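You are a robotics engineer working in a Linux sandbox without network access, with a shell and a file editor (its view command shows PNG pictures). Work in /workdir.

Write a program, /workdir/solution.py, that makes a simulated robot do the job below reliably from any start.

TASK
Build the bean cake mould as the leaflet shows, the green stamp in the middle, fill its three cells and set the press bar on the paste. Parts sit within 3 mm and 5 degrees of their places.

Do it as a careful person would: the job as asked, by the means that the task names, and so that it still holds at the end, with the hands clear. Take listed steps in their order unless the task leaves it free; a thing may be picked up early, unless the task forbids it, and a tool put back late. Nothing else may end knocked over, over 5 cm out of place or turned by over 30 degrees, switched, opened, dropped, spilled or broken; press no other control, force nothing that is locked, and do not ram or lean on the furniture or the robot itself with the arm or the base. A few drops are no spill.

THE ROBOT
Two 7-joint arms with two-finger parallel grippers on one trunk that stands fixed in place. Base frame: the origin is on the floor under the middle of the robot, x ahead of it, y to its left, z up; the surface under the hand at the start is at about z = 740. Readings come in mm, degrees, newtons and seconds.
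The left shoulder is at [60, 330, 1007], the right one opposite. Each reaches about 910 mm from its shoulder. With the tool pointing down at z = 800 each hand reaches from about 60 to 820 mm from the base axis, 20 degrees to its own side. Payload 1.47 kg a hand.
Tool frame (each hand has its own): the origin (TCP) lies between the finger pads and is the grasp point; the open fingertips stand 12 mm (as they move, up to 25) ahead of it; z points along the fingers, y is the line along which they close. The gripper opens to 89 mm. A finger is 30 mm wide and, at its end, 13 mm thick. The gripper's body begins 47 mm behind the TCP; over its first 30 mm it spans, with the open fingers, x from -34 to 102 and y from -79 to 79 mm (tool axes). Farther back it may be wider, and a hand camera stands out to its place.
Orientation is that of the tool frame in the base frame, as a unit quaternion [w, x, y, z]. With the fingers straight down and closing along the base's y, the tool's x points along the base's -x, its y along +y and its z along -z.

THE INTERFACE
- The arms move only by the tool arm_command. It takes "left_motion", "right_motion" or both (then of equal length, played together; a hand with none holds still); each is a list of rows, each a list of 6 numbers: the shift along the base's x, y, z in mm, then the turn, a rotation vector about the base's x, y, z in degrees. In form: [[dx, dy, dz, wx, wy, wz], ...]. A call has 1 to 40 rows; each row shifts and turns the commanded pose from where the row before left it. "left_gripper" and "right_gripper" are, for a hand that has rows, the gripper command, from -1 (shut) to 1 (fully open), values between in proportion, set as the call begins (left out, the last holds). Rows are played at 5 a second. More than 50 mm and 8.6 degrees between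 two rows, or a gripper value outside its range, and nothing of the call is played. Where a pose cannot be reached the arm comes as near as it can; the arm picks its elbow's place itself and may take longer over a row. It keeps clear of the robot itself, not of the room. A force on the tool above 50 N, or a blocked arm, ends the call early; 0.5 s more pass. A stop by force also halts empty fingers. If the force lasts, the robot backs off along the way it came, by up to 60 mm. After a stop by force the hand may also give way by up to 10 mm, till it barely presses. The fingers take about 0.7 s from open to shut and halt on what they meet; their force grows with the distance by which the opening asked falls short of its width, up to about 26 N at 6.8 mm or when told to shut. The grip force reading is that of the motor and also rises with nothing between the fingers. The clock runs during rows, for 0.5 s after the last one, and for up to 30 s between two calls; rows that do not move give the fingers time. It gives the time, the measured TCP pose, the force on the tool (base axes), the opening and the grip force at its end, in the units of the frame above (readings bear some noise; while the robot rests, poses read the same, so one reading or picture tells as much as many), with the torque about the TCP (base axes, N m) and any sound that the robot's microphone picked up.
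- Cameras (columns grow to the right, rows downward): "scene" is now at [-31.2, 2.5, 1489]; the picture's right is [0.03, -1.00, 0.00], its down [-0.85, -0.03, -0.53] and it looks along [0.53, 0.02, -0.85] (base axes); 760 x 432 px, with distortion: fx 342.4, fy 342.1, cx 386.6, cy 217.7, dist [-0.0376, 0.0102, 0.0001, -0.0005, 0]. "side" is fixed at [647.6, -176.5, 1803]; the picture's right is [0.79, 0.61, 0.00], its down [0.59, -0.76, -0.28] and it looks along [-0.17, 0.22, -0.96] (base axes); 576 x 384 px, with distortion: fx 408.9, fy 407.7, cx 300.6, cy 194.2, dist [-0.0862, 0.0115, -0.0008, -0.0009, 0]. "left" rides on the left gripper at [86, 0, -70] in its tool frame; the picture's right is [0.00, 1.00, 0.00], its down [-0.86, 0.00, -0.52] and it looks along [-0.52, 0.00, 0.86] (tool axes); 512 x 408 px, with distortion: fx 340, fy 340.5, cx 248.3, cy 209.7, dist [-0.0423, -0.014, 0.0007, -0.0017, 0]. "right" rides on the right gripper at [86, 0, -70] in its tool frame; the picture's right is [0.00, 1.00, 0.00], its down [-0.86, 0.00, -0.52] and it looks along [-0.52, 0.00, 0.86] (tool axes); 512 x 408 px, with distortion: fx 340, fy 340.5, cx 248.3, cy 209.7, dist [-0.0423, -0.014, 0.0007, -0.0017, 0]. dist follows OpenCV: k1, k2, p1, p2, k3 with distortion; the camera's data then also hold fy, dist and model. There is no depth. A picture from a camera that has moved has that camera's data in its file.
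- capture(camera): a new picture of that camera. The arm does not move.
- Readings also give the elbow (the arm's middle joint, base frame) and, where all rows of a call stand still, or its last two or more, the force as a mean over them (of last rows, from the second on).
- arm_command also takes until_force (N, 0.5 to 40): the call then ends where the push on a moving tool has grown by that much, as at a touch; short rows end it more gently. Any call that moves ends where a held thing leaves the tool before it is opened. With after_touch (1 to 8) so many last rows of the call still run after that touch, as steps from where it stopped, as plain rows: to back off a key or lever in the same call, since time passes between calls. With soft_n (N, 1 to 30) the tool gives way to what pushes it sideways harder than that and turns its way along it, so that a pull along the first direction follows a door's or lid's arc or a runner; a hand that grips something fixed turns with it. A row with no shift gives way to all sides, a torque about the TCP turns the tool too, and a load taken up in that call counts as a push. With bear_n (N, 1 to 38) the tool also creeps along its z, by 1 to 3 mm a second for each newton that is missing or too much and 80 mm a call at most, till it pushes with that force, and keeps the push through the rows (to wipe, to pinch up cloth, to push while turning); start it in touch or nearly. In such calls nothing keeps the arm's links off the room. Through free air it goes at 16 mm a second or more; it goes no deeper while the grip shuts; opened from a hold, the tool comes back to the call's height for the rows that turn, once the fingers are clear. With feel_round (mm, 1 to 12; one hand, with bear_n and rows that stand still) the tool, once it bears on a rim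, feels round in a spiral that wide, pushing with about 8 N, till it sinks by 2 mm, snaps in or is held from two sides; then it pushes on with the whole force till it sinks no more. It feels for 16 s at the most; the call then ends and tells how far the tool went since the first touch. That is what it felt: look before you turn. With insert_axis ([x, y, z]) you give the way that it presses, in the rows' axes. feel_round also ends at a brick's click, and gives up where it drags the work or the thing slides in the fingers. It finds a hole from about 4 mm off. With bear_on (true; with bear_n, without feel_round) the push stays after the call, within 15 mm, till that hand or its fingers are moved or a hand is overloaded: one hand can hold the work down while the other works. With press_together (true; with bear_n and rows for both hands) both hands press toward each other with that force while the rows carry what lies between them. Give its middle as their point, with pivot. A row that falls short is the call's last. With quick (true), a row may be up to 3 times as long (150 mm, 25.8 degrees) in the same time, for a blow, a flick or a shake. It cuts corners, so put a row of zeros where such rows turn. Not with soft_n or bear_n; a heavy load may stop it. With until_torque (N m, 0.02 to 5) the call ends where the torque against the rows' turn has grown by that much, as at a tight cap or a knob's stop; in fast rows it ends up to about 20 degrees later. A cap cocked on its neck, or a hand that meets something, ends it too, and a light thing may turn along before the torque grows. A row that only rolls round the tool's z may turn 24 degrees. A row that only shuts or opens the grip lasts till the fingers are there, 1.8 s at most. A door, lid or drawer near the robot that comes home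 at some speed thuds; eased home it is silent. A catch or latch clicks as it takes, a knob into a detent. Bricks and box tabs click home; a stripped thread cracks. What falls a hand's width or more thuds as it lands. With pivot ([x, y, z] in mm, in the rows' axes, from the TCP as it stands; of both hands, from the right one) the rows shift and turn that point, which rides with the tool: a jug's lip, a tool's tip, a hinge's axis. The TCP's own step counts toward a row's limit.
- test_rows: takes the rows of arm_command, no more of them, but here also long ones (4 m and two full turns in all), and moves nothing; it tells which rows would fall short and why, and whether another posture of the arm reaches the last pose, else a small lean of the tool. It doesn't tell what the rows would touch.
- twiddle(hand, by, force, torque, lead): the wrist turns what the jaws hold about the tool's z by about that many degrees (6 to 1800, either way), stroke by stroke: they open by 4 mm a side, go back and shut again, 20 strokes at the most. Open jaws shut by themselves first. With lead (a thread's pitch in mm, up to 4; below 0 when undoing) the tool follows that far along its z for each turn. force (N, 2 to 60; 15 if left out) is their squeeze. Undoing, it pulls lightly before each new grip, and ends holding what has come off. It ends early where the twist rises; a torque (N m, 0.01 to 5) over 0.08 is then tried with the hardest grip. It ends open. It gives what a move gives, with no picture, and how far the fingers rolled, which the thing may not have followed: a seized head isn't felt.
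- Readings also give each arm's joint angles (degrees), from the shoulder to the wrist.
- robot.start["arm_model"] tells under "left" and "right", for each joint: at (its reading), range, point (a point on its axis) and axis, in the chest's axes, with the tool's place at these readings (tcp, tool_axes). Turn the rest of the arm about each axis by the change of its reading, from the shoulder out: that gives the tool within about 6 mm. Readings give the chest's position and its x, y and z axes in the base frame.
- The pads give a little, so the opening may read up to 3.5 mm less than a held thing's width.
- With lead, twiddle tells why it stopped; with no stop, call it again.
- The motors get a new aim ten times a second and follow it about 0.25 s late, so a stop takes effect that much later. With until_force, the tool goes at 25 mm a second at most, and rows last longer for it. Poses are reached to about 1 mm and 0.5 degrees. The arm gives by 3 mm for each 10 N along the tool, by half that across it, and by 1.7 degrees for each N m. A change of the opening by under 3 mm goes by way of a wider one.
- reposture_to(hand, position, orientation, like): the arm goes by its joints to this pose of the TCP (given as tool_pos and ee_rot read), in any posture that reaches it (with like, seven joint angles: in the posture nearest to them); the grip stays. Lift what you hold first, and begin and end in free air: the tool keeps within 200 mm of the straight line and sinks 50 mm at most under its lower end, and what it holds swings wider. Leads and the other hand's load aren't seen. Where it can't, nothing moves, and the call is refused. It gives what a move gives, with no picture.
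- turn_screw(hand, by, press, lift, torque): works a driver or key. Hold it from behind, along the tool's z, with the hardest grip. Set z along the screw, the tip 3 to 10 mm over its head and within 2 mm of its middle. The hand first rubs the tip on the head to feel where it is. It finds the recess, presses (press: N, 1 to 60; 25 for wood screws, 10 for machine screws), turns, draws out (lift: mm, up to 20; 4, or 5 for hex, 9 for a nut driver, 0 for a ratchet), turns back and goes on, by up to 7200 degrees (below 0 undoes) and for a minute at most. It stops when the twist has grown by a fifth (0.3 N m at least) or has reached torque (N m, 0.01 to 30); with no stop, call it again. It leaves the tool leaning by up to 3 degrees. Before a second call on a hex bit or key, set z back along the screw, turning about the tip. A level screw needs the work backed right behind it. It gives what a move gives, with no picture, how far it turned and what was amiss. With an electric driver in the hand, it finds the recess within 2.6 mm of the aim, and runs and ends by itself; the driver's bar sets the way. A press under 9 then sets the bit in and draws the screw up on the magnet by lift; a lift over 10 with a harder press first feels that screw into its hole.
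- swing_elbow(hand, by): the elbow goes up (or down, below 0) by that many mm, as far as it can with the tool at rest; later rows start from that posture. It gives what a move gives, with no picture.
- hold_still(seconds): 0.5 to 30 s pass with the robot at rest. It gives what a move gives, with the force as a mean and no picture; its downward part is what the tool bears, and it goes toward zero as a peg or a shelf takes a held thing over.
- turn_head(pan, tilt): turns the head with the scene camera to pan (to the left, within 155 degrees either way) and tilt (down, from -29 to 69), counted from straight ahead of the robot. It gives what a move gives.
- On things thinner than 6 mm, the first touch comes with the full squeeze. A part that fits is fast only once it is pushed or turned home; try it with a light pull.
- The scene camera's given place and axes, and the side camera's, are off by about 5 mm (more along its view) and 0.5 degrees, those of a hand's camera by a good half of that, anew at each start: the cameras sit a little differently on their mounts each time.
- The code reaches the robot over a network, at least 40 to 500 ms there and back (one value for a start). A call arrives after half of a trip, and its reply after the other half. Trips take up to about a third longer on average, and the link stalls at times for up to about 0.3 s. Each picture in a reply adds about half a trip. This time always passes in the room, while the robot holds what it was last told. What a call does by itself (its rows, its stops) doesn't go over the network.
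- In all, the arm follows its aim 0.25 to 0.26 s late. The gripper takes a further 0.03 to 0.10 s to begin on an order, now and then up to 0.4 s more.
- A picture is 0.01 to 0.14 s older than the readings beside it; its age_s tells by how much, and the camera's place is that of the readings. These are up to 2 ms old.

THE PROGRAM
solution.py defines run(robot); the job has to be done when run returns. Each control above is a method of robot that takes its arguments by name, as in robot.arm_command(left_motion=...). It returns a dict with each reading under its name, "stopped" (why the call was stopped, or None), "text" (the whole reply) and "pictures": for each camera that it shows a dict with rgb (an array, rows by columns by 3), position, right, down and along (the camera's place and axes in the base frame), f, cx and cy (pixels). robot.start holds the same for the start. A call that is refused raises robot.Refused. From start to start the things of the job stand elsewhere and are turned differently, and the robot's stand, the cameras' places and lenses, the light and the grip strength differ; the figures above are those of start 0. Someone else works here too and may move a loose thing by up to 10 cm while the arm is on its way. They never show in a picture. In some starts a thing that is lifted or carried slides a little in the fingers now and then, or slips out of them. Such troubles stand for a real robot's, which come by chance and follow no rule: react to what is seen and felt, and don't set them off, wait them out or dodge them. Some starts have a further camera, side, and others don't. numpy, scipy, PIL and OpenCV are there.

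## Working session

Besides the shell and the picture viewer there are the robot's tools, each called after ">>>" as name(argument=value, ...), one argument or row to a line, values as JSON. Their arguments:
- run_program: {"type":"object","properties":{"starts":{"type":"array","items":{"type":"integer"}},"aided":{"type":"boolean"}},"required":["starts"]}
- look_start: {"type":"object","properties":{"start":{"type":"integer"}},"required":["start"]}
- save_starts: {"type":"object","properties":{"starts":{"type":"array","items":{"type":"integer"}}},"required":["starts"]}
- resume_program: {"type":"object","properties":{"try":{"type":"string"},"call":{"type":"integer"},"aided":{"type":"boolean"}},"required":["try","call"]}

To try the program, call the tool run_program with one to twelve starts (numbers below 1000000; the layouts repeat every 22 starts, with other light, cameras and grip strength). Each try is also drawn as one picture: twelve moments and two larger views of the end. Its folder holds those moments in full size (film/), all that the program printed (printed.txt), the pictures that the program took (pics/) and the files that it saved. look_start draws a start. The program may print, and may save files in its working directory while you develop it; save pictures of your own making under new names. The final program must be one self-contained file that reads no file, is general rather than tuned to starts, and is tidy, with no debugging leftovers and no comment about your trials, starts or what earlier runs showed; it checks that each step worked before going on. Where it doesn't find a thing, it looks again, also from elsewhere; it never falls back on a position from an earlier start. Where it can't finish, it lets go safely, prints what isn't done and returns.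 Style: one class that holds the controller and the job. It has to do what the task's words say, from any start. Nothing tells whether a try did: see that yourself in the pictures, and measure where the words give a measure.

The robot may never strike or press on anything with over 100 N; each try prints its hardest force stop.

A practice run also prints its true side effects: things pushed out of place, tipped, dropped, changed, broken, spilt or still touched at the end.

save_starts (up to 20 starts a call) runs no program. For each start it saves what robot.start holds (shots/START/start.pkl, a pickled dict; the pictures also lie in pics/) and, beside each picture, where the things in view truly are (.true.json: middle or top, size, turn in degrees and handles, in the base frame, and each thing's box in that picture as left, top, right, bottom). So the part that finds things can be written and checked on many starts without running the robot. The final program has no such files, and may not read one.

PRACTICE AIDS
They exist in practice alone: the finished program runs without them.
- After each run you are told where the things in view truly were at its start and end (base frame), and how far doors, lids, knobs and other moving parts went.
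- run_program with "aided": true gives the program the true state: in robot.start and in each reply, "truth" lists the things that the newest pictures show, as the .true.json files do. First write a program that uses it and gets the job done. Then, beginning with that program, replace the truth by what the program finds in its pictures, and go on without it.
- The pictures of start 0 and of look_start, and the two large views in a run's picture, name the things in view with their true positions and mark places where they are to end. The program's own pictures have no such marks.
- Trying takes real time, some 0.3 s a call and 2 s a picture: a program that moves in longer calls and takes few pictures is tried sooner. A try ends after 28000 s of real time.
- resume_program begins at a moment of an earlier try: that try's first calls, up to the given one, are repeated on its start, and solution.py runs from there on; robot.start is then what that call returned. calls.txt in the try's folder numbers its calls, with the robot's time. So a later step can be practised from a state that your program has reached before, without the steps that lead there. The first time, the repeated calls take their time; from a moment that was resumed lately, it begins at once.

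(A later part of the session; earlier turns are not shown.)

```bash
cd /workdir; ls runs/045_start1063 | head; cat show.py; grep -n "" runs/045_start1063/log.txt | sed -n 1,140p | cut -c1-220
```

```text
brief.txt
calls.txt
film
film.png
log.txt
pics
printed.txt
solution.py
views.pkl
# show.py RUN scale cols idx...   (overlay: held part at the job's estimate, mould)
from dev import *
V=views_of(sys.argv[1]); sc=float(sys.argv[2]); ims=[]
for a in sys.argv[4:]:
    raw=a.endswith('r'); v=opened(V[int(a.rstrip('r'))]); items=[]
    if not raw:
        if v.job and v.caller=='measure':
            w=v.tool@v.job['held']; items=[(v.job['kind'],w),(mould_of(v),v.board,[(w,SHAPES[v.job['kind']].boxes,1)])]
        else: items=[(k,p) for k,p in v.loose]+[(mould_of(v),v.board)]
    ims.append(draw(v,items,sc))
mont('pics/m.png',ims,int(sys.argv[3]))
1:survey #56 v14 board 519.7 -47.1 739.9 0.0 -0.0 86.3 missing [] leaflet 737 -111 740 0 0 5
2:TAKE green stamp right #56 v14 t=77 at 657 -300 740 39 cost 0.9 tilt 0 tilts False cam -51 tool tilt 0
3:  refind True 1.2 -0.5 -0.0 0.3 sup 0.99
4:  refind True -0.1 0.2 -0.1 0.1 sup 0.98
5:  refind True 0.2 0.2 -0.0 -0.2 sup 0.98
6:  refind True -0.1 -0.4 -0.1 0.1 sup 0.97
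7:  took True #67 v18 open 46.9 held 0.6 0.0 0.7 0.0 0.0 0.0
8:  SETBACK it was not lifted #68 v18 last 660 -300 60 board -243 -156
9:  recheck True 0.1 -0.7 -0.9 0.7 sup 0.99
10:  recheck False -0.0 0.0 0.0 0.0 sup 0.17
11:  FOUND #81 v21 657 -295 9 yaw 33 tilt 1 true 658 -295 8 yaw 123 tilt 0
12:TAKE green stamp right #81 v21 t=144 at 657 -295 740 33 cost 2.9 tilt 0 tilts False cam 33 tool tilt 1
13:  refind True 0.6 0.3 -0.0 0.4 sup 0.90
14:  refind True 0.0 0.1 -0.0 0.1 sup 0.90
15:  refind True -0.7 0.0 -0.0 -0.1 sup 0.94
16:  refind True 0.3 0.0 -0.1 -0.1 sup 0.93
17:  took True #92 v25 open 46.8 held 0.1 0.0 0.7 0.0 0.0 0.0
18:  meas #96 v26 off -0.3 0.5 40.0 0.0 0.5 0.6 | held 0.3 -0.4 0.8 0.1 -0.3 -0.6 sup 0.99x2 | board -0.2 0.1 0.1 -0.0 0.91 | land -0.4 -0.2 -1.1 0.0 F -1 -0 -0
19:  meas #98 v27 off -0.6 -1.4 21.0 0.2 0.0 0.4 | held 0.4 -0.2 0.7 0.1 -0.4 -0.9 sup 0.99x2 | board 0.4 0.4 0.0 0.0 0.99 | land -0.4 0.2 -0.9 -0.1 F -0 -1 0
20:  meas #100 v28 off -0.9 0.5 9.1 0.2 0.3 0.1 | held 0.6 -0.2 0.7 0.1 -0.7 -1.1 sup 0.96x2 | board -0.1 -0.2 -0.1 0.0 0.99 | land -1.5 -0.3 -0.9 0.1 F 0 -1 -1
21:  meas #103 v29 off 0.4 -0.2 0.0 0.2 0.3 0.2 | held 0.8 -0.0 0.5 0.1 -0.6 -1.2 sup 0.97x2 | board -0.1 -0.1 0.3 -0.0 0.76 | land -0.6 -0.1 -0.3 -0.1 F -0 -0 0
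22:  SEATED #106 v30 0.5 0.0 sup 0.82
23:TAKE red stamp right #106 v30 t=182 at 416 -490 740 60 cost 6.7 tilt 0 tilts False cam -120 tool tilt 0
24:  refind True 0.1 0.4 -0.0 0.2 sup 1.00
25:  refind True -0.0 -0.1 -0.1 -0.1 sup 0.98
26:  refind True -0.3 0.3 -0.1 0.0 sup 1.00
27:  refind True 0.5 -0.2 -0.1 0.1 sup 0.99
28:  took True #117 v34 open 47.1 held -0.5 0.0 0.3 0.0 0.0 0.0
29:  meas #121 v35 off -1.1 -0.8 39.7 0.2 0.1 0.5 | held -0.6 -0.3 -0.1 0.0 0.0 -0.3 sup 0.99x2 | board 0.0 -1.2 -0.3 -0.0 0.97 | land 1.1 -1.8 -0.2 -0.2 F -0 -1 -0
30:  meas #123 v36 off -1.2 -0.1 20.1 0.0 -0.0 0.2 | held -0.5 -0.3 0.1 -0.0 -0.1 -0.4 sup 0.90x2 | board 0.0 -0.0 0.1 -0.0 0.98 | land 1.8 -1.5 -0.4 -0.1 F 0 0 -0
31:  meas #125 v37 off 1.3 -1.2 6.7 -0.0 -0.1 0.3 | held -0.5 -0.3 0.0 -0.0 -0.1 -0.5 sup 0.99x2 | board -0.2 0.2 -0.3 -0.0 1.00 | land 0.1 -2.4 1.6 -0.2 F 0 0 -1
32:  meas #128 v38 off 0.2 -0.3 0.0 -0.1 -0.2 0.3 | held -0.5 -0.4 0.1 -0.0 -0.2 -0.5 sup 0.99x2 | board 0.3 -0.1 0.4 -0.0 1.00 | land 0.2 -2.1 -3.5 -0.2 F 1 -1 4
33:  SEATED #131 v39 0.2 -0.0 sup 0.95
34:TAKE black stamp right #131 v39 t=216 at 397 -251 740 31 cost 7.6 tilt 0 tilts False cam 121 tool tilt 0
35:  refind True 0.8 0.1 -0.0 0.3 sup 0.96
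36:  refind True -0.3 -0.1 -0.0 0.2 sup 0.98
37:  refind True -0.0 0.1 -0.1 0.0 sup 1.00
38:  took True #140 v42 open 47.1 held -0.1 0.0 0.7 0.0 0.0 0.0
39:  meas #144 v43 off -0.5 1.3 82.1 0.2 0.1 0.6 | held -0.0 -0.4 1.3 0.0 0.1 -0.6 sup 1.00x2 | board -0.4 1.7 0.1 0.0 0.97 | land 0.7 -1.6 0.1 -0.0 F 0 -0 0
40:  meas #146 v44 off -0.5 -2.2 20.9 0.1 0.2 0.3 | held 0.0 -0.4 1.2 0.0 0.1 -0.7 sup 1.00x2 | board 0.4 -0.7 0.3 -0.1 0.99 | land -0.9 -1.3 -1.2 -0.1 F 0 -1 -0
41:  meas #148 v45 off 0.7 0.5 9.9 0.1 0.3 0.3 | held -0.0 -0.4 1.2 0.1 0.0 -0.7 sup 0.98x2 | board -0.2 0.3 -0.1 0.0 0.99 | land 0.0 -1.0 -1.9 -0.4 F 0 0 0
42:  meas #151 v46 off 1.1 0.2 3.4 0.2 0.2 -0.1 | held -0.1 -0.4 1.1 0.0 0.2 -0.4 sup 0.99x2 | board -0.0 0.0 -0.4 -0.0 1.00 | land 0.1 0.0 -0.1 -0.2 F -1 -1 0
43:  #152 arm_command: the right tool went since the first touch: [-2.3, -1.3, -4.0] | stopped in row 5 (right hand): it sank and bears again, or is held from two sides; the commanded pose is now the measured one
44:  meas #154 v47 off -0.5 -1.0 -0.7 0.2 -0.2 0.1 | held -0.2 -0.4 1.1 0.0 0.3 -0.3 sup 1.00x2 | board -0.4 0.6 -0.3 -0.1 1.00 | land -0.4 0.1 0.1 -0.0 F 0 0 -0
45:  SEATED #157 v48 -0.4 0.6 sup 0.79
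46:  inspect #167 v51 0 3 sup 0.94 0.3 0.1 0.0 -0.0 -0.0 -0.5
47:  inspect #167 v51 1 3 sup 0.90 0.0 -0.1 0.0 -0.0 -0.0 0.5
48:  inspect #167 v51 2 3 sup 0.98 -0.6 -0.3 0.0 0.0 0.0 0.1
49:TAKE rail left #167 v51 t=269 at 433 230 740 90 cost 1.4 tilt 0 tilts False cam -90 tool tilt 0
50:  refind True -0.5 0.6 -0.0 0.0 sup 0.97
51:  refind True 0.3 -0.4 0.0 -0.0 sup 0.99
52:  refind True -0.3 0.3 -0.0 0.0 sup 0.97
53:  refind True 0.3 -0.2 -0.1 -0.0 sup 0.99
54:  took True #179 v55 open 12.1 held -0.7 0.0 0.8 0.0 0.0 0.0
55:  meas #183 v56 off -0.4 0.3 35.2 0.0 -0.0 0.2 | held -0.3 1.1 6.0 -0.0 0.0 0.2 sup 0.95x2 | board 0.4 1.1 0.5 -0.4 0.99 | land -0.3 0.3 -2.0 -0.0 F 0 0 -0
56:  meas #185 v57 off 0.8 0.8 21.0 0.1 -0.2 0.3 | held -0.3 1.1 5.9 -0.0 -0.1 0.2 sup 0.95x2 | board -0.1 -0.0 -0.1 -0.0 0.99 | land -0.5 0.8 -0.7 -0.2 F 0 0 -1
57:  meas #187 v58 off 0.7 0.4 8.5 0.1 -0.1 0.3 | held -0.4 1.2 5.8 -0.0 -0.0 0.2 sup 0.96x2 | board 0.2 -0.1 -0.1 0.0 0.99 | land -1.1 0.6 -0.3 -0.3 F -1 -1 -0
58:  meas #190 v59 off -0.3 -0.3 -0.5 0.1 -0.2 0.1 | held -0.4 1.2 5.8 -0.0 -0.1 0.3 sup 0.95x2 | board -0.0 0.1 0.1 0.0 0.96 | land -0.0 -0.1 -2.6 -0.2 F -0 2 3
59:  SEATED #193 v60 -0.6 -0.2 sup 0.94
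60:TAKE rail left #193 v60 t=307 at 504 404 740 88 cost 2.8 tilt 0 tilts False cam -92 tool tilt 0
61:  refind True -0.2 0.6 -0.0 -0.1 sup 0.95
62:  refind True 0.2 -0.0 -0.0 -0.0 sup 1.00
63:  refind True 0.3 -0.2 -0.0 0.0 sup 0.99
64:  refind True -0.5 -0.0 -0.0 -0.0 sup 1.00
65:  took True #204 v64 open 12.0 held 1.2 0.0 0.7 0.0 0.0 0.0
66:  meas #208 v65 off 0.2 1.8 38.4 0.1 0.1 -0.1 | held 1.0 1.3 0.8 0.0 0.0 0.2 sup 0.97x2 | board -0.1 -0.6 -0.2 0.1 0.94 | land -0.1 0.0 0.1 -0.2 F 1 -0 -1
67:  meas #210 v66 off -0.5 -0.8 20.6 0.1 0.3 0.0 | held 1.0 1.3 0.8 0.0 0.1 0.2 sup 0.97x2 | board -0.0 1.0 -0.6 -0.1 0.96 | land 0.5 0.7 0.0 0.1 F 0 1 -0
68:  meas #212 v67 off -0.7 0.1 8.2 0.1 0.4 0.0 | held 0.9 1.3 0.8 0.1 0.2 0.2 sup 0.97x2 | board -0.0 -0.1 0.2 -0.0 0.92 | land 0.8 0.5 -0.3 -0.0 F 1 -0 0
69:  meas #215 v68 off -0.3 0.3 -0.0 0.1 0.3 -0.0 | held 0.9 1.3 0.7 0.1 0.5 0.2 sup 0.97x2 | board 0.1 0.2 0.0 0.0 0.96 | land 0.4 0.8 -2.8 0.0 F 0 0 3
70:  SEATED #218 v69 -0.2 0.1 sup 0.97
71:  inspect #230 v72 3 3 sup 0.81 -0.5 -0.2 -0.1 -0.0 0.0 0.1
72:  inspect #230 v72 4 3 sup 0.86 -0.2 0.2 -0.1 -0.0 -0.0 -0.0
73:TAKE slat left #230 v72 t=355 at 611 227 740 23 cost 29.4 tilt 24 tilts False cam -157 tool tilt 24
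74:  refind True 0.7 0.5 -0.0 -0.1 sup 1.00
75:  refind True -0.0 0.2 -0.0 0.1 sup 1.00
76:  refind True 0.1 0.2 -0.0 -0.0 sup 0.99
77:  refind True -0.2 -0.1 -0.0 0.0 sup 0.99
78:  took True #243 v76 open 10.2 held -0.6 0.0 0.7 0.0 -0.0 0.0
79:  meas #247 v77 off 0.7 -1.5 91.2 0.2 0.2 0.6 | held -1.0 1.1 1.1 -0.0 -0.1 0.0 sup 0.99x2 | board 0.8 0.6 0.5 -0.4 0.93 | land -0.4 -2.0 -0.2 -0.2 F 0 0 -0
80:  meas #249 v78 off 0.7 2.2 45.4 0.2 0.2 0.1 | held -0.9 1.2 1.0 -0.0 -0.1 -0.0 sup 0.98x2 | board 0.2 0.0 0.1 0.0 0.94 | land -1.0 0.8 -0.8 -0.2 F 1 0 0
81:  meas #251 v79 off -1.4 0.8 34.4 0.3 0.2 0.1 | held -0.8 1.1 0.5 -0.0 -0.1 0.0 sup 0.96x2 | board 0.2 0.1 -0.2 -0.0 0.85 | land 0.5 0.8 -0.5 -0.2 F -1 -0 -1
82:  meas #254 v80 off -0.6 -0.9 15.0 -0.1 -0.3 0.2 | held -0.4 1.1 -0.4 -0.0 -0.1 0.0 sup 0.98x2 | board -0.3 -0.1 -0.1 -0.1 0.75 | land 0.2 -0.4 -0.1 -0.1 F 0 0 1
83:  meas #257 v81 off 0.7 -0.4 9.1 -0.1 -1.9 -0.3 | held -0.8 0.9 -0.3 -0.1 -0.4 0.2 sup 0.98x2 | board -0.4 0.3 0.7 0.1 0.62 | land 0.4 -0.6 0.1 -0.1 F 4 -0 3
84:  meas #259 v82 off -3.7 -1.5 29.9 0.2 0.7 -0.3 | held -1.1 0.9 0.5 -0.1 -0.4 0.3 sup 0.94x2 | board 0.2 -0.4 -0.0 0.0 0.69 | land 1.3 -0.6 3.3 0.1 F 0 -0 -0
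85:  meas #262 v83 off -2.0 -0.7 12.6 0.2 0.8 -0.1 | held -0.9 0.9 0.1 -0.1 -0.4 0.3 sup 0.99x2 | board -0.2 0.6 -0.4 -0.2 0.73 | land 3.2 -1.1 1.3 0.2 F 0 0 0
86:  meas #265 v84 off -2.1 -0.5 7.8 0.2 0.3 0.7 | held -1.2 0.8 0.8 -0.2 -0.4 0.5 sup 0.98x2 | board -0.1 -0.1 0.5 0.4 0.63 | land 0.3 -0.1 -0.3 -0.0 F 4 3 2
87:  meas #267 v85 off -2.2 -4.3 31.1 -0.4 0.9 -0.1 | held -1.4 0.7 1.5 -0.3 -0.4 0.6 sup 0.99x2 | board -0.2 0.2 -0.1 0.1 0.75 | land 2.3 -3.8 2.8 0.0 F 0 0 -1
88:  meas #270 v86 off -0.5 -1.0 12.8 -0.2 0.6 0.1 | held -1.1 0.8 1.0 -0.2 -0.4 0.5 sup 0.98x2 | board 0.1 0.0 -0.2 -0.1 0.81 | land 2.0 -3.3 1.2 0.3 F -0 2 2
89:  #271 arm_command: the left tool went since the first touch: [-4.8, 2.5, -4.4] | stopped in row 5 (left hand): it sank and bears again, or is held from two sides; the commanded pose is now the measured one
90:  meas #273 v87 off -4.0 0.9 8.4 -0.5 -0.5 0.7 | held -0.9 1.0 0.4 -0.0 -0.4 0.0 sup 0.98x2 | board 0.2 0.1 0.1 0.0 0.58 | land 0.3 -0.1 -0.0 -0.0 F 1 0 0
91:  meas #275 v88 off 1.9 2.4 31.7 -0.1 -0.1 0.0 | held -1.1 0.9 1.0 -0.0 -0.4 0.1 sup 0.98x2 | board -0.5 -0.6 0.3 0.1 0.73 | land 0.0 -0.8 0.5 -0.1 F 0 1 -0
92:  meas #278 v89 off -0.3 -0.2 8.4 -0.0 -0.2 0.2 | held -0.8 1.0 0.3 -0.0 -0.5 0.1 sup 0.99x2 | board 0.2 0.3 0.0 -0.1 0.77 | land 1.2 -0.6 0.8 0.0 F -0 0 1
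93:  meas #281 v90 off -3.0 -0.2 8.0 -0.1 -0.8 -2.0 | held -0.8 0.9 0.2 -0.0 -0.5 0.1 sup 0.98x2 | board -0.0 0.3 -0.1 0.1 0.64 | land 0.4 -0.2 -0.0 -0.0 F 1 -1 3
94:  SETBACK it does not go in #281 v90 last 521 43 35 board 90 3
95:  inhand #285 v91 -1.2 0.9 1.3 -0.1 -0.5 0.2 sup 0.98
96:  recheck True -0.1 -0.3 -0.1 -0.1 sup 0.95
97:  recheck True 0.2 0.3 -0.1 0.1 sup 0.79
98:  FOUND #300 v94 609 229 16 yaw 23 tilt 1 true 609 228 15 yaw 23 tilt 0
99:  UNSEATED #312 v97 3 3 sup 0.13 0.0 -4.0 -0.0 -0.0 -0.0 0.5
100:  UNSEATED #312 v97 4 3 sup 0.27 2.9 0.8 -0.0 0.0 0.0 0.2
101: SEARCH #332 v103 rail ['481 -42 767 -27 31 -91']
102: SEARCH #343 v106 rail ['481 -42 767 -27 31 -91']
103: SEARCH #352 v109 rail ['481 -42 767 -27 31 -91']
104: SEARCH #363 v112 rail ['481 -42 767 -27 31 -91']
105: SEARCH #383 v118 rail ['481 -42 767 -27 31 -91', '549 -50 771 -67 70 -72']
106:TAKE rail right #383 v118 t=771 at 481 -42 767 -91 cost 75.4 tilt 20 tilts True cam -86 tool tilt 31
107:  refind True 0.6 2.0 0.0 0.4 sup 0.94
108:  refind True -0.2 -0.0 0.0 0.0 sup 0.91
109:  SETBACK the hand met something #389 v120 last 482 -42 26 board 4 36
110:  FOUND #401 v123 492 -43 41 yaw -94 tilt 38 true 492 -43 42 yaw -94 tilt 38
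111: SEARCH #412 v126 rail ['482 -42 767 -28 31 -90']
112: SEARCH #424 v129 rail ['482 -42 767 -28 31 -90']
113: SEARCH #435 v132 rail ['482 -42 767 -28 31 -90', '549 -50 771 -67 70 -72']
114:TAKE rail right #435 v132 t=929 at 482 -42 767 -90 cost 101.9 tilt 10 tilts True cam 84 tool tilt 17
115:  refind True 0.2 -0.9 -0.0 -0.1 sup 0.89
116:  refind True -0.3 0.6 0.0 0.0 sup 0.93
117:  refind True -0.2 -0.1 0.0 0.0 sup 0.96
118:  took True #443 v135 open 11.8 held 0.0 0.0 0.0 0.0 -0.0 0.0
119:  meas #447 v136 off 0.4 -2.5 99.1 -0.1 0.2 -0.1 | held 0.0 -0.3 -0.1 0.1 -0.0 -0.3 sup 0.97x2 | board -0.2 -1.1 -0.1 0.2 0.89 | land -0.2 -0.4 -1.8 0.2 F 0 -0 0
120:  meas #449 v137 off -1.4 1.8 22.4 -0.1 0.4 -0.1 | held 0.4 -0.3 -0.5 0.1 0.1 -0.3 sup 0.95x2 | board 0.1 -0.2 -0.3 0.0 0.87 | land 1.1 1.3 -1.3 0.1 F 2 -0 0
121:  meas #451 v138 off -0.0 1.3 17.2 0.1 0.2 -0.0 | held 0.6 -0.3 -0.6 0.1 0.1 -0.3 sup 0.97x2 | board -0.1 -0.0 -0.1 0.0 0.85 | land -0.2 1.0 -0.2 -0.0 F -0 -0 0
122:  meas #454 v139 off -0.7 1.8 17.4 0.1 0.2 -0.1 | held 0.6 -0.3 -0.8 0.1 0.2 -0.3 sup 0.94x2 | board 0.1 0.1 -0.0 0.0 0.88 | land 0.4 1.5 -0.1 -0.0 F -1 -0 1
123:  meas #457 v140 off 2.3 0.1 17.2 0.5 0.2 0.2 | held 0.6 -0.4 -1.1 0.1 0.1 -0.3 sup 0.94x2 | board -0.2 0.1 0.1 -0.0 0.93 | land -0.1 0.1 -0.3 0.0 F 0 -0 4
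124:  meas #459 v141 off 2.4 -0.3 17.3 0.1 0.0 0.1 | held 0.5 -0.3 -1.2 0.1 0.3 -0.4 sup 0.94x2 | board 0.0 -0.2 -0.2 0.0 0.89 | land 0.0 0.0 -0.1 0.3 F -1 -0 2
125:  meas #462 v142 off 2.8 -0.8 17.3 -0.2 0.1 0.1 | held 0.5 -0.3 -1.2 0.1 0.3 -0.3 sup 0.95x2 | board 0.0 0.2 0.2 0.0 0.89 | land -0.4 -0.5 -0.4 0.3 F 0 -0 0
126:  meas #464 v143 off 3.0 -0.9 17.4 0.1 0.1 0.2 | held 0.4 -0.2 -1.2 0.1 0.5 -0.4 sup 0.95x2 | board -0.1 -0.2 -0.1 0.0 0.84 | land -0.6 -0.6 -0.4 0.2 F 1 1 1
127:  meas #467 v144 off 3.1 -1.5 17.1 -0.3 0.2 0.2 | held 0.4 -0.2 -1.3 0.2 0.7 -0.4 sup 0.98x2 | board 0.1 0.1 0.1 -0.0 0.85 | land -0.7 -1.1 -0.2 0.3 F 0 -0 1
128:  meas #469 v145 off 2.9 -0.9 17.5 -0.4 0.2 -0.3 | held 0.3 -0.2 -1.4 0.2 0.8 -0.4 sup 0.97x2 | board -0.1 -0.3 0.1 -0.0 0.89 | land -0.6 -0.2 -0.5 0.7 F 0 -1 2
129:  meas #472 v146 off 2.8 -1.0 17.4 -0.3 0.1 -0.3 | held 0.2 -0.2 -1.4 0.2 0.9 -0.3 sup 0.96x2 | board 0.0 0.4 0.0 0.1 0.90 | land -0.2 -0.8 -0.4 0.7 F 0 -0 0
130:  SETBACK it does not go in #472 v146 last 549 -52 38 board -2 -30
131:  inhand #476 v147 -0.1 -0.3 -0.7 0.2 0.4 -0.3 sup 0.97
132:  recheck True 0.1 -1.1 -0.0 -0.3 sup 0.95
133:  FOUND #492 v150 431 230 17 yaw -91 tilt 1 true 432 230 17 yaw -91 tilt 0
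134: RESCUE handover 10s
135:TAKE rail right #492 v150 t=1032 at 549 -50 771 -72 cost 40.3 tilt 78 tilts False cam -93 tool tilt 10
136:  refind True -2.0 3.5 0.2 0.8 sup 0.82
137:  refind True -1.7 1.1 0.1 0.5 sup 0.55
138:  SETBACK the hand met something #500 v152 last 550 -47 26 board 3 -30
139:  recheck True 0.1 -1.1 -0.1 0.4 sup 0.70
140:  FOUND #512 v155 none true 567 -50 32 yaw -93 tilt 90
```

```bash
cd /workdir; cat src/a_geom.py
```

```text
"""Builds the bean cake mould: stamps, rails, cross slats, paste blocks, press bar.

Each part is found by fitting a model of its edges to the hand cameras' pictures. A held part and
the board are measured in one picture, the part is lowered under a force guard, and its seat is
checked before the next part is taken. Lengths are in mm, angles in degrees, poses are 4 x 4.
"""
from contextlib import suppress
from copy import copy
from functools import lru_cache
from itertools import chain, islice, product
from types import SimpleNamespace

import cv2
import numpy as np
from numpy.linalg import inv, norm
from scipy.optimize import least_squares
from scipy.spatial.transform import Rotation

TABLE_Z = 740.0
BOARD_TOP = 25.1
POST_X, POST_TOP = 122.0, 112.0
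FULL_OPENING = 89.0
SIDE = {"left": 1, "right": -1}


# ---------------------------------------------------------------- poses and boxes

def pose(position=(0, 0, 0), turn=(0, 0, 0)):
    matrix = np.eye(4)
    matrix[:3, :3] = Rotation.from_rotvec(turn, degrees=True).as_matrix()
    matrix[:3, 3] = position
    return matrix


def shift(x=0.0, y=0.0, z=0.0):
    return pose((x, y, z))


def spin(x=0.0, y=0.0, z=0.0):
    return pose(turn=(x, y, z))


def turn_of(matrix):
    return Rotation.from_matrix(matrix[:3, :3]).as_rotvec(degrees=True)


def twist_of(matrix):
    return np.r_[matrix[:3, 3], turn_of(matrix)]


def yaw_of(matrix):
    return np.degrees(np.arctan2(matrix[1, 0], matrix[0, 0]))


def tilt_of(matrix):
    return np.degrees(np.arccos(np.clip(matrix[2, 2], -1, 1)))


def mapped(matrix, points):
    return np.asarray(points) @ matrix[:3, :3].T + matrix[:3, 3]


def unit(vectors):
    return vectors / np.maximum(norm(vectors, axis=-1, keepdims=True), 1e-9)


def tool_pose(position, heading=0.0, lean=0.0):
    """Fingers down, the camera looking towards the heading, the tips leaning that way."""
    return pose(position) @ spin(z=heading) @ spin(y=180 - lean)


def box(x, y, z):
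    """Low and high corner; a single number stands for a span of that much to either side."""
    return np.array([(-s, s) if np.isscalar(s) else sorted(s) for s in (x, y, z)], float).T


def corners(boxes):
    return np.array([corner for one in boxes for corner in product(*one.T)])


def box_distance(boxes, points):
    """The least distance of the points from the boxes, below zero inside."""
    beyond = np.maximum(boxes[:, 0] - points[:, None], points[:, None] - boxes[:, 1])
    return np.min(norm(np.maximum(beyond, 0), axis=2) + np.minimum(beyond.max(2), 0), initial=np.inf)


def hidden(boxes, points, eye, margin):
    """For each point, whether one of the boxes, grown by the margin, stands between it and the eye."""
    ray = np.where(np.abs(eye - points) < 1e-9, 1e-9, eye - points)[:, None]
    low = (boxes[:, 0] - margin - points[:, None]) / ray
    high = (boxes[:, 1] + margin - points[:, None]) / ray
    enter, leave = np.minimum(low, high).max(2), np.maximum(low, high).min(2)
    return ((leave > enter) & (leave > 0) & (enter < 1)).any(1)


# ---------------------------------------------------------------- shapes

def rectangle(half_x, half_y, x=0.0, y=0.0):
    return np.array([(-half_x, -half_y), (half_x, -half_y), (half_x, half_y), (-half_x, half_y)]) + (x, y)


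def circle(radius, x):
    angles = np.radians(np.arange(0, 360, 15))
    return np.c_[x + radius * np.cos(angles), radius * np.sin(angles)]


def prism(outline, low, high, radius=0.0, rims=(0, 1), sides=True, step=3.0):
    """Samples on the edges of an outline (anticlockwise; clockwise for a hole) drawn out along z.

    A sample is a row of five vectors: point, tangent, both faces' normals, and the edge's radius.
    """
    def spaced(length):
        count = max(1, int((length - 2 * radius) / step))
        return radius + (length - 2 * radius) * (np.arange(count) + 0.8) / (count + 0.6)

    points = np.c_[outline, np.zeros(len(outline))]
    spans = np.roll(points, -1, 0) - points
    up = np.array([0.0, 0.0, 1.0])
    normals = np.cross(unit(spans), up)
    rows = []
    for point, span, normal, before in zip(points, spans, normals, np.roll(normals, 1, 0)):
        for rim, along in product(rims, spaced(norm(span))):
            place = point + along * unit(span) + (low, high)[rim] * up
            rows.append([place, unit(span), normal, (2 * rim - 1) * up, [radius] * 3])
        if sides and np.cross(before, normal)[2] > 0:
            rounding = [radius if abs(before @ normal) < 0.1 else 0.0] * 3
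            rows += [[point + (low + z) * up, up, before, normal, rounding] for z in spaced(high - low)]
    return np.array(rows)


def box_edges(one, radius=0.0, step=3.0):
    outline = rectangle(*(one[1, :2] - one[0, :2]) / 2, *one[:, :2].mean(0))
    return prism(outline, *one[:, 2], radius, step=step)


def make_shape(colour, hull, boxes, edges):
    """The hull serves the coarse search, the edges the fine fit, the boxes hiding and clearance."""
    edges = np.concatenate(edges)
    step = np.clip(np.ptp(hull, axis=0).max() / 10, 7, 20)
    return SimpleNamespace(colour=colour, hull=hull, boxes=np.array(boxes), edges=edges,
                           outline=box_edges(hull, step=step), middle=hull.mean(0),
                           points=np.r_[edges[::2, 0], corners(boxes)])


def notched_shape(colour, length, thickness, height, notches, width, from_top):
    depth, chamfer = 15.3, 1.5
    outline = [(-length / 2, 0), (length / 2, 0), (length / 2, height)]
    for x in sorted(notches, reverse=True):
        side = [(width / 2 + chamfer, height), (width / 2, height - chamfer), (width / 2, height - depth)]
        outline += [(x + u, z) for u, z in side] + [(x - u, z) for u, z in side[::-1]]
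    outline.append((-length / 2, height))
    ends = [-length / 2] + [x + s * width / 2 for x in sorted(notches) for s in (-1, 1)] + [length / 2]
    back, teeth = (0, height - depth), (height - depth, height)
    if not from_top:
        outline = [(x, height - z) for x, z in outline[::-1]]
        back, teeth = (depth, height), (0, depth)
    boxes = [box(length / 2, thickness / 2, back)]
    boxes += [box(span, thickness / 2, teeth) for span in zip(ends[::2], ends[1::2])]
    edges = prism(outline, -thickness / 2, thickness / 2, 0.6, step=2.0)[:, :, [0, 2, 1]]
    return make_shape(colour, box(length / 2, thickness / 2, (0, height)), boxes, [edges])


def board_shape():
    slab = box(144.8, 74.8, (1, BOARD_TOP))
    hollows = [rectangle(18.75, 18.75, x=x) for x in (-60, 0, 60)]
    hollows += [rectangle(108.75, 6.75, y=y) for y in (-31, 31)]
    edges = [box_edges(slab, step=4.0)]
    edges += [prism(hollow[::-1], 0, BOARD_TOP, rims=(1,), sides=False, step=4.0) for hollow in hollows]
    edges += [prism(circle(5, x), BOARD_TOP + 3, 100, rims=(), step=4.0) for x in (-POST_X, POST_X)]
    posts = [box((x - 4.5, x + 4.5), 4.5, (BOARD_TOP, POST_TOP)) for x in (-POST_X, POST_X)]
    return make_shape("wood", slab, [slab] + posts, edges)


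def stamp_shape(colour):
    plate = box(23.5, 23.5, (5, 14))
    edges = [box_edges(plate, 0.8, step=2.0), prism(rectangle(18, 18), 0, 5, rims=(0,), sides=False)]
    if colour == "black":
        diamond = 5.6 * np.array([(1, 0), (0, 1), (-1, 0), (0, -1)])
        places = product((-13.6, 0, 13.6), repeat=2)
        edges += [prism(diamond + place, 14, 14.9, rims=(1,), sides=False) for place in places]
    return make_shape(colour, plate, [plate, box(18, 18, (0, 5))], edges)


def paste_shape():
    block = box(20.9, 20.9, (0, 33.8))
    return make_shape("yellow", block, [block], [box_edges(block, 2.8, step=2.0)])


def bar_shape():
    beam, handle = box(108, 22, (12, 26)), box(40, 11, (16, 50))
    pads = [box((x - 22, x + 22), 22, (0, 12)) for x in (-60, 0, 60)]
    edges = [box_edges(beam, 2.0), box_edges(handle, 5.0)] + [box_edges(pad, 0.5) for pad in pads]
    edges += [prism(circle(18, x), 12, 26) for x in (-POST_X, POST_X)]
    edges += [prism(circle(7.4, x)[::-1], 12, 26, rims=(1,), sides=False) for x in (-POST_X, POST_X)]
    eyes = [box((x - 15, x + 15), 15, (12, 26)) for x in (-POST_X, POST_X)]
    return make_shape("wood", box(138, 21, (10, 26)), [beam, handle] + pads + eyes, edges)


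def tray_shape():
    """Only the rim counts: it can stop a finger."""
    rims = [box(120, (s * 38.5, s * 42.5), (0, 9)) for s in (-1, 1)]
    rims += [box((s * 116, s * 120), 42.5, (0, 9)) for s in (-1, 1)]
    edges = prism(rectangle(120, 42.5), 0, 8, rims=(1,), sides=False)
    return make_shape("tray", box(118, 40.5, (4, 8)), rims, [edges[(np.abs(edges[:, 0, :2]) < (108, 30)).any(1)]])


def joined_shape(base, parts):
    """One shape of a base and the parts (shape, pose) that sit squarely on it."""
    boxes, edges = list(base.boxes), [base.edges]
    for shape, where in parts:
        moved = [mapped(where, corners([one])) for one in shape.boxes]
        boxes += [np.sort(points, 0).reshape(2, 4, 3).mean(1) for points in moved]
        turned = shape.edges[:, :4] @ where[:3, :3].T
        turned[:, 0] += where[:3, 3]
        edges.append(np.concatenate([turned, shape.edges[:, 4:]], 1))
    return make_shape(base.colour, base.hull, boxes, edges)


def solid_shape(boxes, step):
    hull = np.array([boxes[:, 0].min(0), boxes[:, 1].max(0)])
    return make_shape(None, hull, boxes, [box_edges(one, step=step) for one in boxes])


def gap_between(shape, where, other, other_where):
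    """The least distance between two shapes, below zero where they overlap; 40 at most."""
    gap = 40.0
    for first, second, relative in ((shape, other, inv(where) @ other_where), (other, shape, inv(other_where) @ where)):
        points = mapped(relative, second.points)
        near = ((points > first.boxes[:, 0].min(0) - gap) & (points < first.boxes[:, 1].max(0) + gap)).all(1)
        gap = min(gap, box_distance(first.boxes, points[near]))
    return gap


def height_map(things, middle, margin=0, half=600):
    """A function that gives the height of the table, or of the things on it, within a margin of points."""
    grid, origin = np.full((2 * half, 2 * half), TABLE_Z, np.float32), middle[:2] - half
    blocks = [mapped(where, corners([one])) for shape, where in things for one in shape.boxes]
    for block in sorted(blocks, key=lambda points: points[:, 2].max()):
        cv2.fillConvexPoly(grid, cv2.convexHull((block[:, :2] - origin).astype(np.int32)), block[:, 2].max())
    grid = cv2.dilate(grid, cv2.getStructuringElement(cv2.MORPH_ELLIPSE, (2 * margin + 1,) * 2))

    def heights(points):
        cells = np.clip(points[..., :2] - origin, 0, 2 * half - 1).astype(np.int32)
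        return grid[cells[..., 1], cells[..., 0]]
    return heights


RESTS = [spin(), spin(x=90), spin(x=-90), spin(x=180), spin(y=90), spin(y=-90)]
SHAPES = {
    "board": board_shape(),
    "press bar": bar_shape(),
    "rail": notched_shape("tan wood", 216, 12, 35, (-90, -30, 30, 90), 11.2, from_top=True),
    "slat": notched_shape("pale wood", 110, 10, 30, (-31, 31), 13.2, from_top=False),
    "paste": paste_shape(),
    "tray": tray_shape(),
    "green stamp": stamp_shape("green"),
    "red stamp": stamp_shape("red"),
    "black stamp": stamp_shape("black"),
}
LEAFLET_SLOPE = 26.8
LEAFLET = solid_shape(np.array([box((z * np.tan(np.radians(LEAFLET_SLOPE)) - 3, 200), 214, (z, z + 10 + 20 * (z >= 30)))
                                for z in (0, 10, 20, *range(30, 265, 30))]), 20.0)


def tip_reach(opening):
    """How far the fingertips stand ahead of the TCP: they ride on a parallelogram of 55 mm links."""
    return np.sqrt(55 ** 2 - (opening / 2 - 9) ** 2) - 30


def finger_boxes(opening):
    tip, inner = tip_reach(opening), opening / 2
    layers = [(15, 0, 7, 0, 44), (9, 7, 14, 3, 44), (16, 2, 19, 37, 75), (14, 19, 32, 48, 75)]
    return np.array([box(half, (s * (inner + near), s * (inner + far)), (tip - front, tip - back))
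                     for half, near, far, front, back in layers for s in (-1, 1)])


@lru_cache
def hand_shape(opening):
    body = [box(30, 50, (-85, -46)), box((-56, 40), 52, (-160, -85)), box(9, 79, (-90, -44)),
            box((70, 104), 16, (-100, -59)), box((40, 90), 8, (-135, -80)), box(48, 48, (-290, -160))]
    return solid_shape(np.r_[finger_boxes(opening), body], 6.0)
```

```bash
cd /workdir; python3 show.py 045_start1063 1.0 3 79r 80r 81r 82r 84r 87r 90r 95r 96r
```

```text
(no output)
```

View /workdir/pics/m.png

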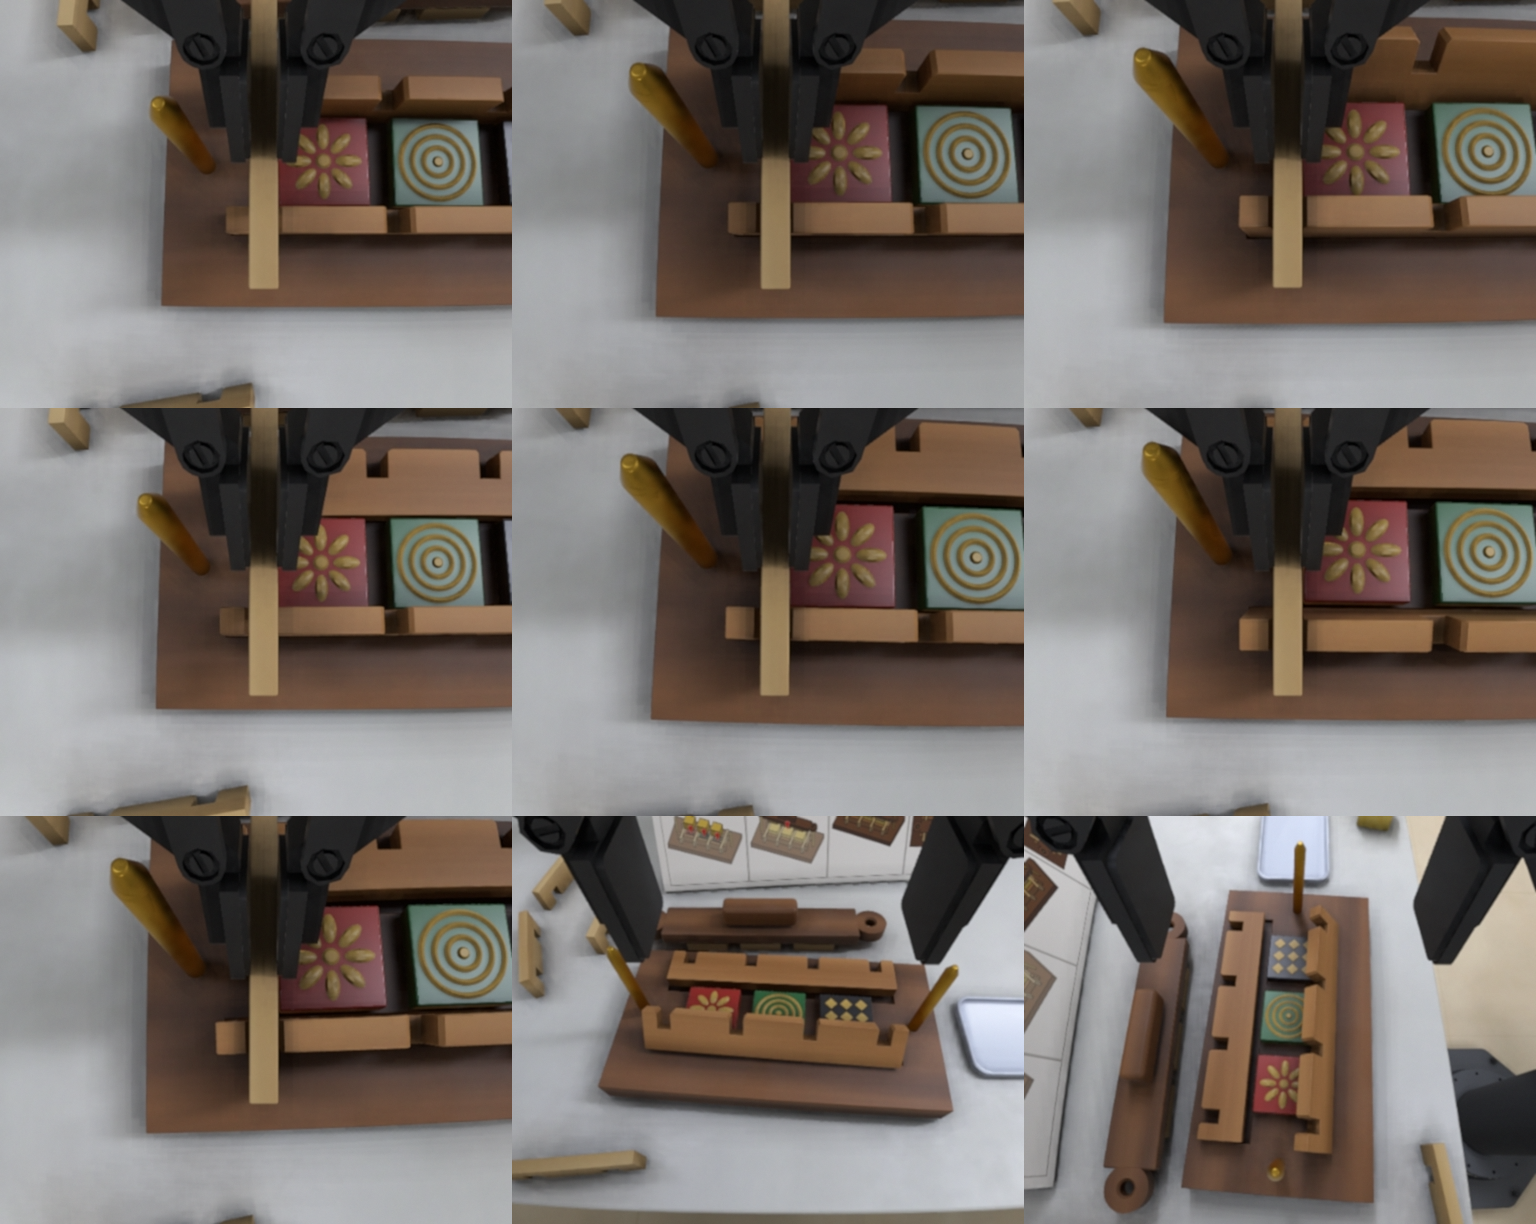

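```bash
cd /workdir; python3 show.py 045_start1063 2.0 2 79 80 80r 81r; sed -n 250,260p runs/045_start1063/calls.txt | cut -c1-400; cat t43.py; cat src/z_dev.py
```

```text
250 405.1 s arm_command
251 405.1 s capture
252 406.1 s arm_command
253 408.5 s arm_command
254 408.6 s capture
255 426.0 s arm_command
256 426.7 s arm_command
257 426.8 s capture
258 428.5 s arm_command
259 428.6 s capture
260 429.5 s arm_command
import sys,glob,re,collections,numpy as np
S={'stamp':5,'rail':5,'slat':30,'paste':20,'bar':42}
cnt=collections.Counter(); 
for f in sorted(glob.glob('runs/'+sys.argv[1]+'/log.txt')):
    txt=open(f).read()
    for blk in txt.split('TAKE ')[1:]:
        kind=re.match(r'(.*?) (left|right)',blk).group(1).split()[-1]
        seq=[]
        for l in blk.split('\n'):
            m=re.match(r'  meas #\d+ v\d+ off (\S+) (\S+) (\S+) .*held (\S+) (\S+) (\S+) (\S+) (\S+) (\S+)',l)
            if m: seq.append('%.0f'%float(m.group(3)))
            elif 'since the first touch' in l: seq.append('F')
            elif 'SETBACK' in l: seq.append('SB:'+l.split('#')[0][10:]); break
            elif 'SEATED' in l: break
        n=len(seq)
        if n>=4:
            cnt[kind,min(n,8)]+=1
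            if n>6: print(f[5:18],kind,' '.join(seq[2:]))
print(sorted(cnt.items()))


# ---- development hooks (not part of the final program)
import pickle, time, traceback
np.set_printoptions(precision=1, suppress=True, linewidth=220)
LOG = open('log.txt', 'w')
BRIEF = open('brief.txt', 'w')
def log(*a):
    print(*a, file=LOG, flush=True)
def brief(*a, end='\n'):
    print(*a, file=BRIEF, flush=True, end=end)
def r(x, n=1):
    return ' '.join(f'{v:.{n}f}' for v in np.ravel(x))
CALLS = [0]
DROP, DROP_ROWS, DROP_TILT, DROP_RISE, SEED = {}, (4, 26), False, 0, 0
TRUTH = {}
class Spy:
    def __init__(self, robot):
        self._r = robot; self.start = robot.start; self.Refused = robot.Refused
    def __getattr__(self, name):
        f = getattr(self._r, name)
        def g(**k):
            CALLS[0] += 1
            try:
                out = f(**k)
            except self.Refused as e:
                log(f'  #{CALLS[0]} {name} REFUSED', str(e)[:150]); raise
            if name == 'test_rows':
                if 'short' in out['text']: log(f'  #{CALLS[0]} test_rows', out['text'][:200])
            elif name != 'capture':
                t = out['text']
                if out.get('stopped') and 'as much as was asked' not in t or 'out of reach' in t or 'sound' in t.lower() or 'heard' in t:
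                    log(f'  #{CALLS[0]} {name}:', ' | '.join(l for l in t.split('\n') if not l.startswith(('left_', 'right_', 'chest', 'head', 'time', 'left joints allow', 'right joints allow')))[:330])
            if out.get('truth') is not None: TRUTH['last'] = out['truth']
            return out
        return g
_fit = fit_edges
FITS = []
def fit_edges(views, shape, guess, *a, **k):
    out = _fit(views, shape, guess, *a, **k)
    FITS.append((shape, out[1]))
    return out
class Dev(MouldBuilder):
    nview = 0
    def look(self, camera):
        v = super().look(camera)
        c = copy(v); c.maps = None; c.rgb = cv2.imencode('.png', v.rgb.astype(np.uint8))[1]
        c.camera = camera; c.call = CALLS[0]; c.board = self.board; c.built = dict(self.built); c.loose = [(p.kind, p.pose) for p in self.loose]
        c.leaflet = self.leaflet; c.truth = TRUTH.get('last'); c.caller = traceback.extract_stack()[-2].name
        j = getattr(self, 'job', None)
        j = self.holder or j
        c.job = j and dict(kind=j.part.kind, held=j.held.copy(), seat=j.seat, pose=j.part.pose, sink=j.sink, hold=j.grip.hold, take=j.grip.take)
        if c.caller == 'measure_held' and traceback.extract_stack()[-4].name == 'measure': c.caller = 'measure'
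        if c.caller == 'grasp': c.caller = 'take'
        c.aim = self.aim.get(camera); c.opening = self.opening(camera) if camera in SIDE else 0
        with open('views.pkl', 'ab') as f: pickle.dump(c, f)
        self.nview += 1; self.lastview = v; self.lastview_caller = c.caller
        return v
    def tag(self): return f'#{CALLS[0]} v{self.nview - 1}'
    def survey(self):
        super().survey()
        log('survey', self.tag(), 'board', r(twist_of(self.board)), 'missing', [k for k in GRIPS if self.missing(k)], 'leaflet', self.leaflet is not None and r(twist_of(self.leaflet), 0))
    def search(self, kind):
        for _ in super().search(kind):
            log(' SEARCH', self.tag(), kind, [r(twist_of(p.pose), 0) for p in self.loose if p.kind == kind]); yield
    def plan_rescue(self, part, seat):
        t = time.process_time(); job = super().plan_rescue(part, seat)
        log(' RESCUE', 'none' if job is None else 'handover' if job.helper else 'putdown', f'{time.process_time() - t:.0f}s')
        return job
    def drag(self, job):
        self.job = job; t = job.part.pose @ job.grip.take
        log(f'DRAG {job.part.kind} {self.tag()} at', r(middle_of(job.part), 0), 'by', r(job.drag[:2], 0), 'lean', r(180 - tilt_of(t), 0))
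        super().drag(job)
    def take(self, job):
        self.job = job; g = job.grip
        t = job.part.pose @ g.take
        log(f'TAKE {job.part.kind} {job.hand} {self.tag()} t={self.state["time_s"]:.0f} at', r(twist_of(job.part.pose)[[0, 1, 2, 5]], 0), 'cost', r(job.cost), 'tilt', r(180 - tilt_of(g.hold), 0), 'tilts', g.tilts, 'cam', r(yaw_of(t), 0), 'tool tilt', r(180 - tilt_of(t), 0))
        super().take(job)
        log('  took True', self.tag(), 'open', self.opening(job.hand), 'held', r(twist_of(job.held @ g.hold)))
        self.countdown = None
        n = len(self.built)
        if n not in self.dropped and self.rng.random() < DROP.get(job.part.kind.split()[-1], 0):
            self.countdown = int(self.rng.integers(*DROP_ROWS))
        self.dropped.add(n)
    countdown = None
    def play(self, hand, path, opening=None, **guards):
        if self.countdown is None or not self.holder or opening is not None: return super().play(hand, path, opening, **guards)
        if self.countdown >= len(path) and not guards:
            self.countdown -= len(path); return super().play(hand, path, opening, **guards)
        n, self.countdown = self.countdown, None
        if not guards: super().play(hand, path[:n])
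        if DROP_TILT:
            for k in range(8):
                t = shift(z=DROP_RISE) @ self.aim[hand] @ (spin(y=self.rng.uniform(40, 100) * self.rng.choice([-1, 1])) if self.holder.grip.width > 20 else spin(x=self.rng.uniform(15, 40) * self.rng.choice([-1, 1])))
                if self.posture(hand, t) is not None and self.clearance(hand_shape(60), t) > 10:
                    self.nudge(hand, z=DROP_RISE); self.move(hand, t); break
        w = self.holder.grip.width
        log('  DROP', r((self.tool(hand) @ self.holder.held)[2, 3] - 740, 0))
        self.set_opening(hand, w + 25); self.set_opening(hand, w - 9)
        return False
    def hand_over(self, job):
        super().hand_over(job); self.job = job
        log('  HANDED', self.tag(), job.hand, 'open', self.opening(job.hand), 'held', r(twist_of(job.held @ job.grip.hold)))
    def measure_held(self, job):
        FITS.clear(); v = super().measure_held(job)
        if traceback.extract_stack()[-2].name != 'measure': log('  inhand', self.tag(), r(twist_of(job.held @ job.grip.hold)), f'sup {max(f[1] for f in FITS):.2f}')
        return v
    def refind(self, part, views, span):
        before = part.pose; FITS.clear()
        ok = super().refind(part, views, span)
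        log('  refind' if len(views) == 1 else '  recheck', ok, r(twist_of(inv(before) @ part.pose)[[0, 1, 2, 5]]), 'sup', r(max([f[1] for f in FITS], default=0), 2))
        return ok
    def measure(self, job):
        FITS.clear(); b = self.board
        try: super().measure(job)
        finally:
          if FITS:
            sh = SHAPES[job.part.kind]
            log('  meas', self.tag(), 'off', r(twist_of(inv(self.board @ job.seat) @ self.lastview.tool @ job.held)), '| held', r(twist_of(job.held @ job.grip.hold)),
                f'sup {max(f[1] for f in FITS if f[0] is sh):.2f}x{sum(f[0] is sh for f in FITS)}', '| board', r(twist_of(inv(b) @ self.board)[[0, 1, 2, 5]]), f'{FITS[-1][1]:.2f}',
                '| land', r(twist_of(inv(self.aim[job.hand]) @ self.lastview.tool)[[0, 1, 2, 5]]), 'F', r(self.state[job.hand + '_wrist_force'], 0))
    def centre(self, job):
        n = CALLS[0]; super().centre(job); log('  centred', CALLS[0] - n, r(self.seat_error(job)))
    def accept(self, index):
        was = index in self.built
        ok = super().accept(index)
        seat = SEATS[index]
        if ok and not was: log('  SEATED', self.tag(), r((inv(seat.places[0]) @ self.built[index])[:2, 3]), 'sup', r(max([f[1] for f in FITS[-1:]], default=0), 2)); self.lastview_caller = ''
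        elif not ok and self.lastview_caller == 'check_seat' and self.job.seat is not None: log('  NOT SEATED', self.tag(), r(twist_of(inv(self.board @ self.job.seat) @ self.job.part.pose)))
        return ok
    def inspect(self, index, views):
        at = self.built[index]; seat = SEATS[index]; self.record(index, None)
        w, s = fit_near(views, SHAPES[seat.kind], self.board @ at, self.solids(), 4, 6, np.maximum(RESTING, LEANING.get(seat.kind, 0))); self.record(index, at)
        super().inspect(index, views)
        place = min(seat.places, key=lambda p: norm(turn_of(inv(p) @ at)))
        log('  inspect' if index in self.built else '  UNSEATED', self.tag(), index, len(views), f'sup {s:.2f}', r(twist_of(inv(self.board @ place) @ w)))
    def recover(self, job):
        import sys
        h = self.holder; self.countdown = None
        last = self.tool(h.hand) @ h.held if h else job.part.pose
        log(f'  SETBACK {sys.exc_info()[1]}', self.tag(), 'last', r(last[:3, 3] - (0, 0, 740), 0), 'board', r((inv(self.board) @ last)[:2, 3], 0))
        super().recover(job)
        self.found(job, last)
    def work(self, job):
        self.before = list(self.loose)
        super().work(job)
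        if job.seat is None: self.found(job, job.part.pose)
    def found(self, job, last):
        mine = [q for q in self.loose if q is job.part or (q.kind == job.part.kind and not any(q is o for o in self.before))]
        p = mine[0].pose if mine else None; T = ''
        if TRUTH.get('last'):
            key = {'green': 'ring', 'red': 'flower', 'black': 'lattice', 'press': 'press'}.get(job.part.kind.split()[0], job.part.kind)
            c = [t for t in TRUTH['last'] if key in t['name'] and 'tray' not in t['name'] and not any(norm(mapped(q.pose, SHAPES[q.kind].middle) - t['centre']) < 12 for q in self.loose if not any(q is m for m in mine))
                 and not any(norm(mapped(self.board @ w, SHAPES[SEATS[i].kind].middle) - t['centre']) < 6 for i, w in self.built.items() if SEATS[i].kind == job.part.kind)]
            if c:
                t = min(c, key=lambda t: norm(np.array(t['centre'])[:2] - last[:2, 3])); T = f"true {r(np.array(t['centre']) - (0, 0, 740), 0)} yaw {t['yaw']:.0f} tilt {t['tilt']}"
        log('  FOUND', self.tag(), 'none' if p is None else f"{r(mapped(p, SHAPES[job.part.kind].middle) - (0, 0, 740), 0)} yaw {yaw_of(p):.0f} tilt {tilt_of(p):.0f}", T)
    def run(self):
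        self.rng = np.random.default_rng(int(abs(sum(self.state['left_tool_pos'] + self.state['right_tool_pos']) * 10)) + SEED); self.dropped = set()
        try:
            super().run()
        except Exception:
            log('CRASH', traceback.format_exc()[-700:]); raise
        v = self.look('scene')
        if len(self.built) < len(SEATS): log('UNFINISHED')
print = lambda *a, _p=print, **k: _p(*a, **k) if k or 'again' not in str(a[0]) else None
def run(robot):
    Dev(Spy(robot)).run()
```

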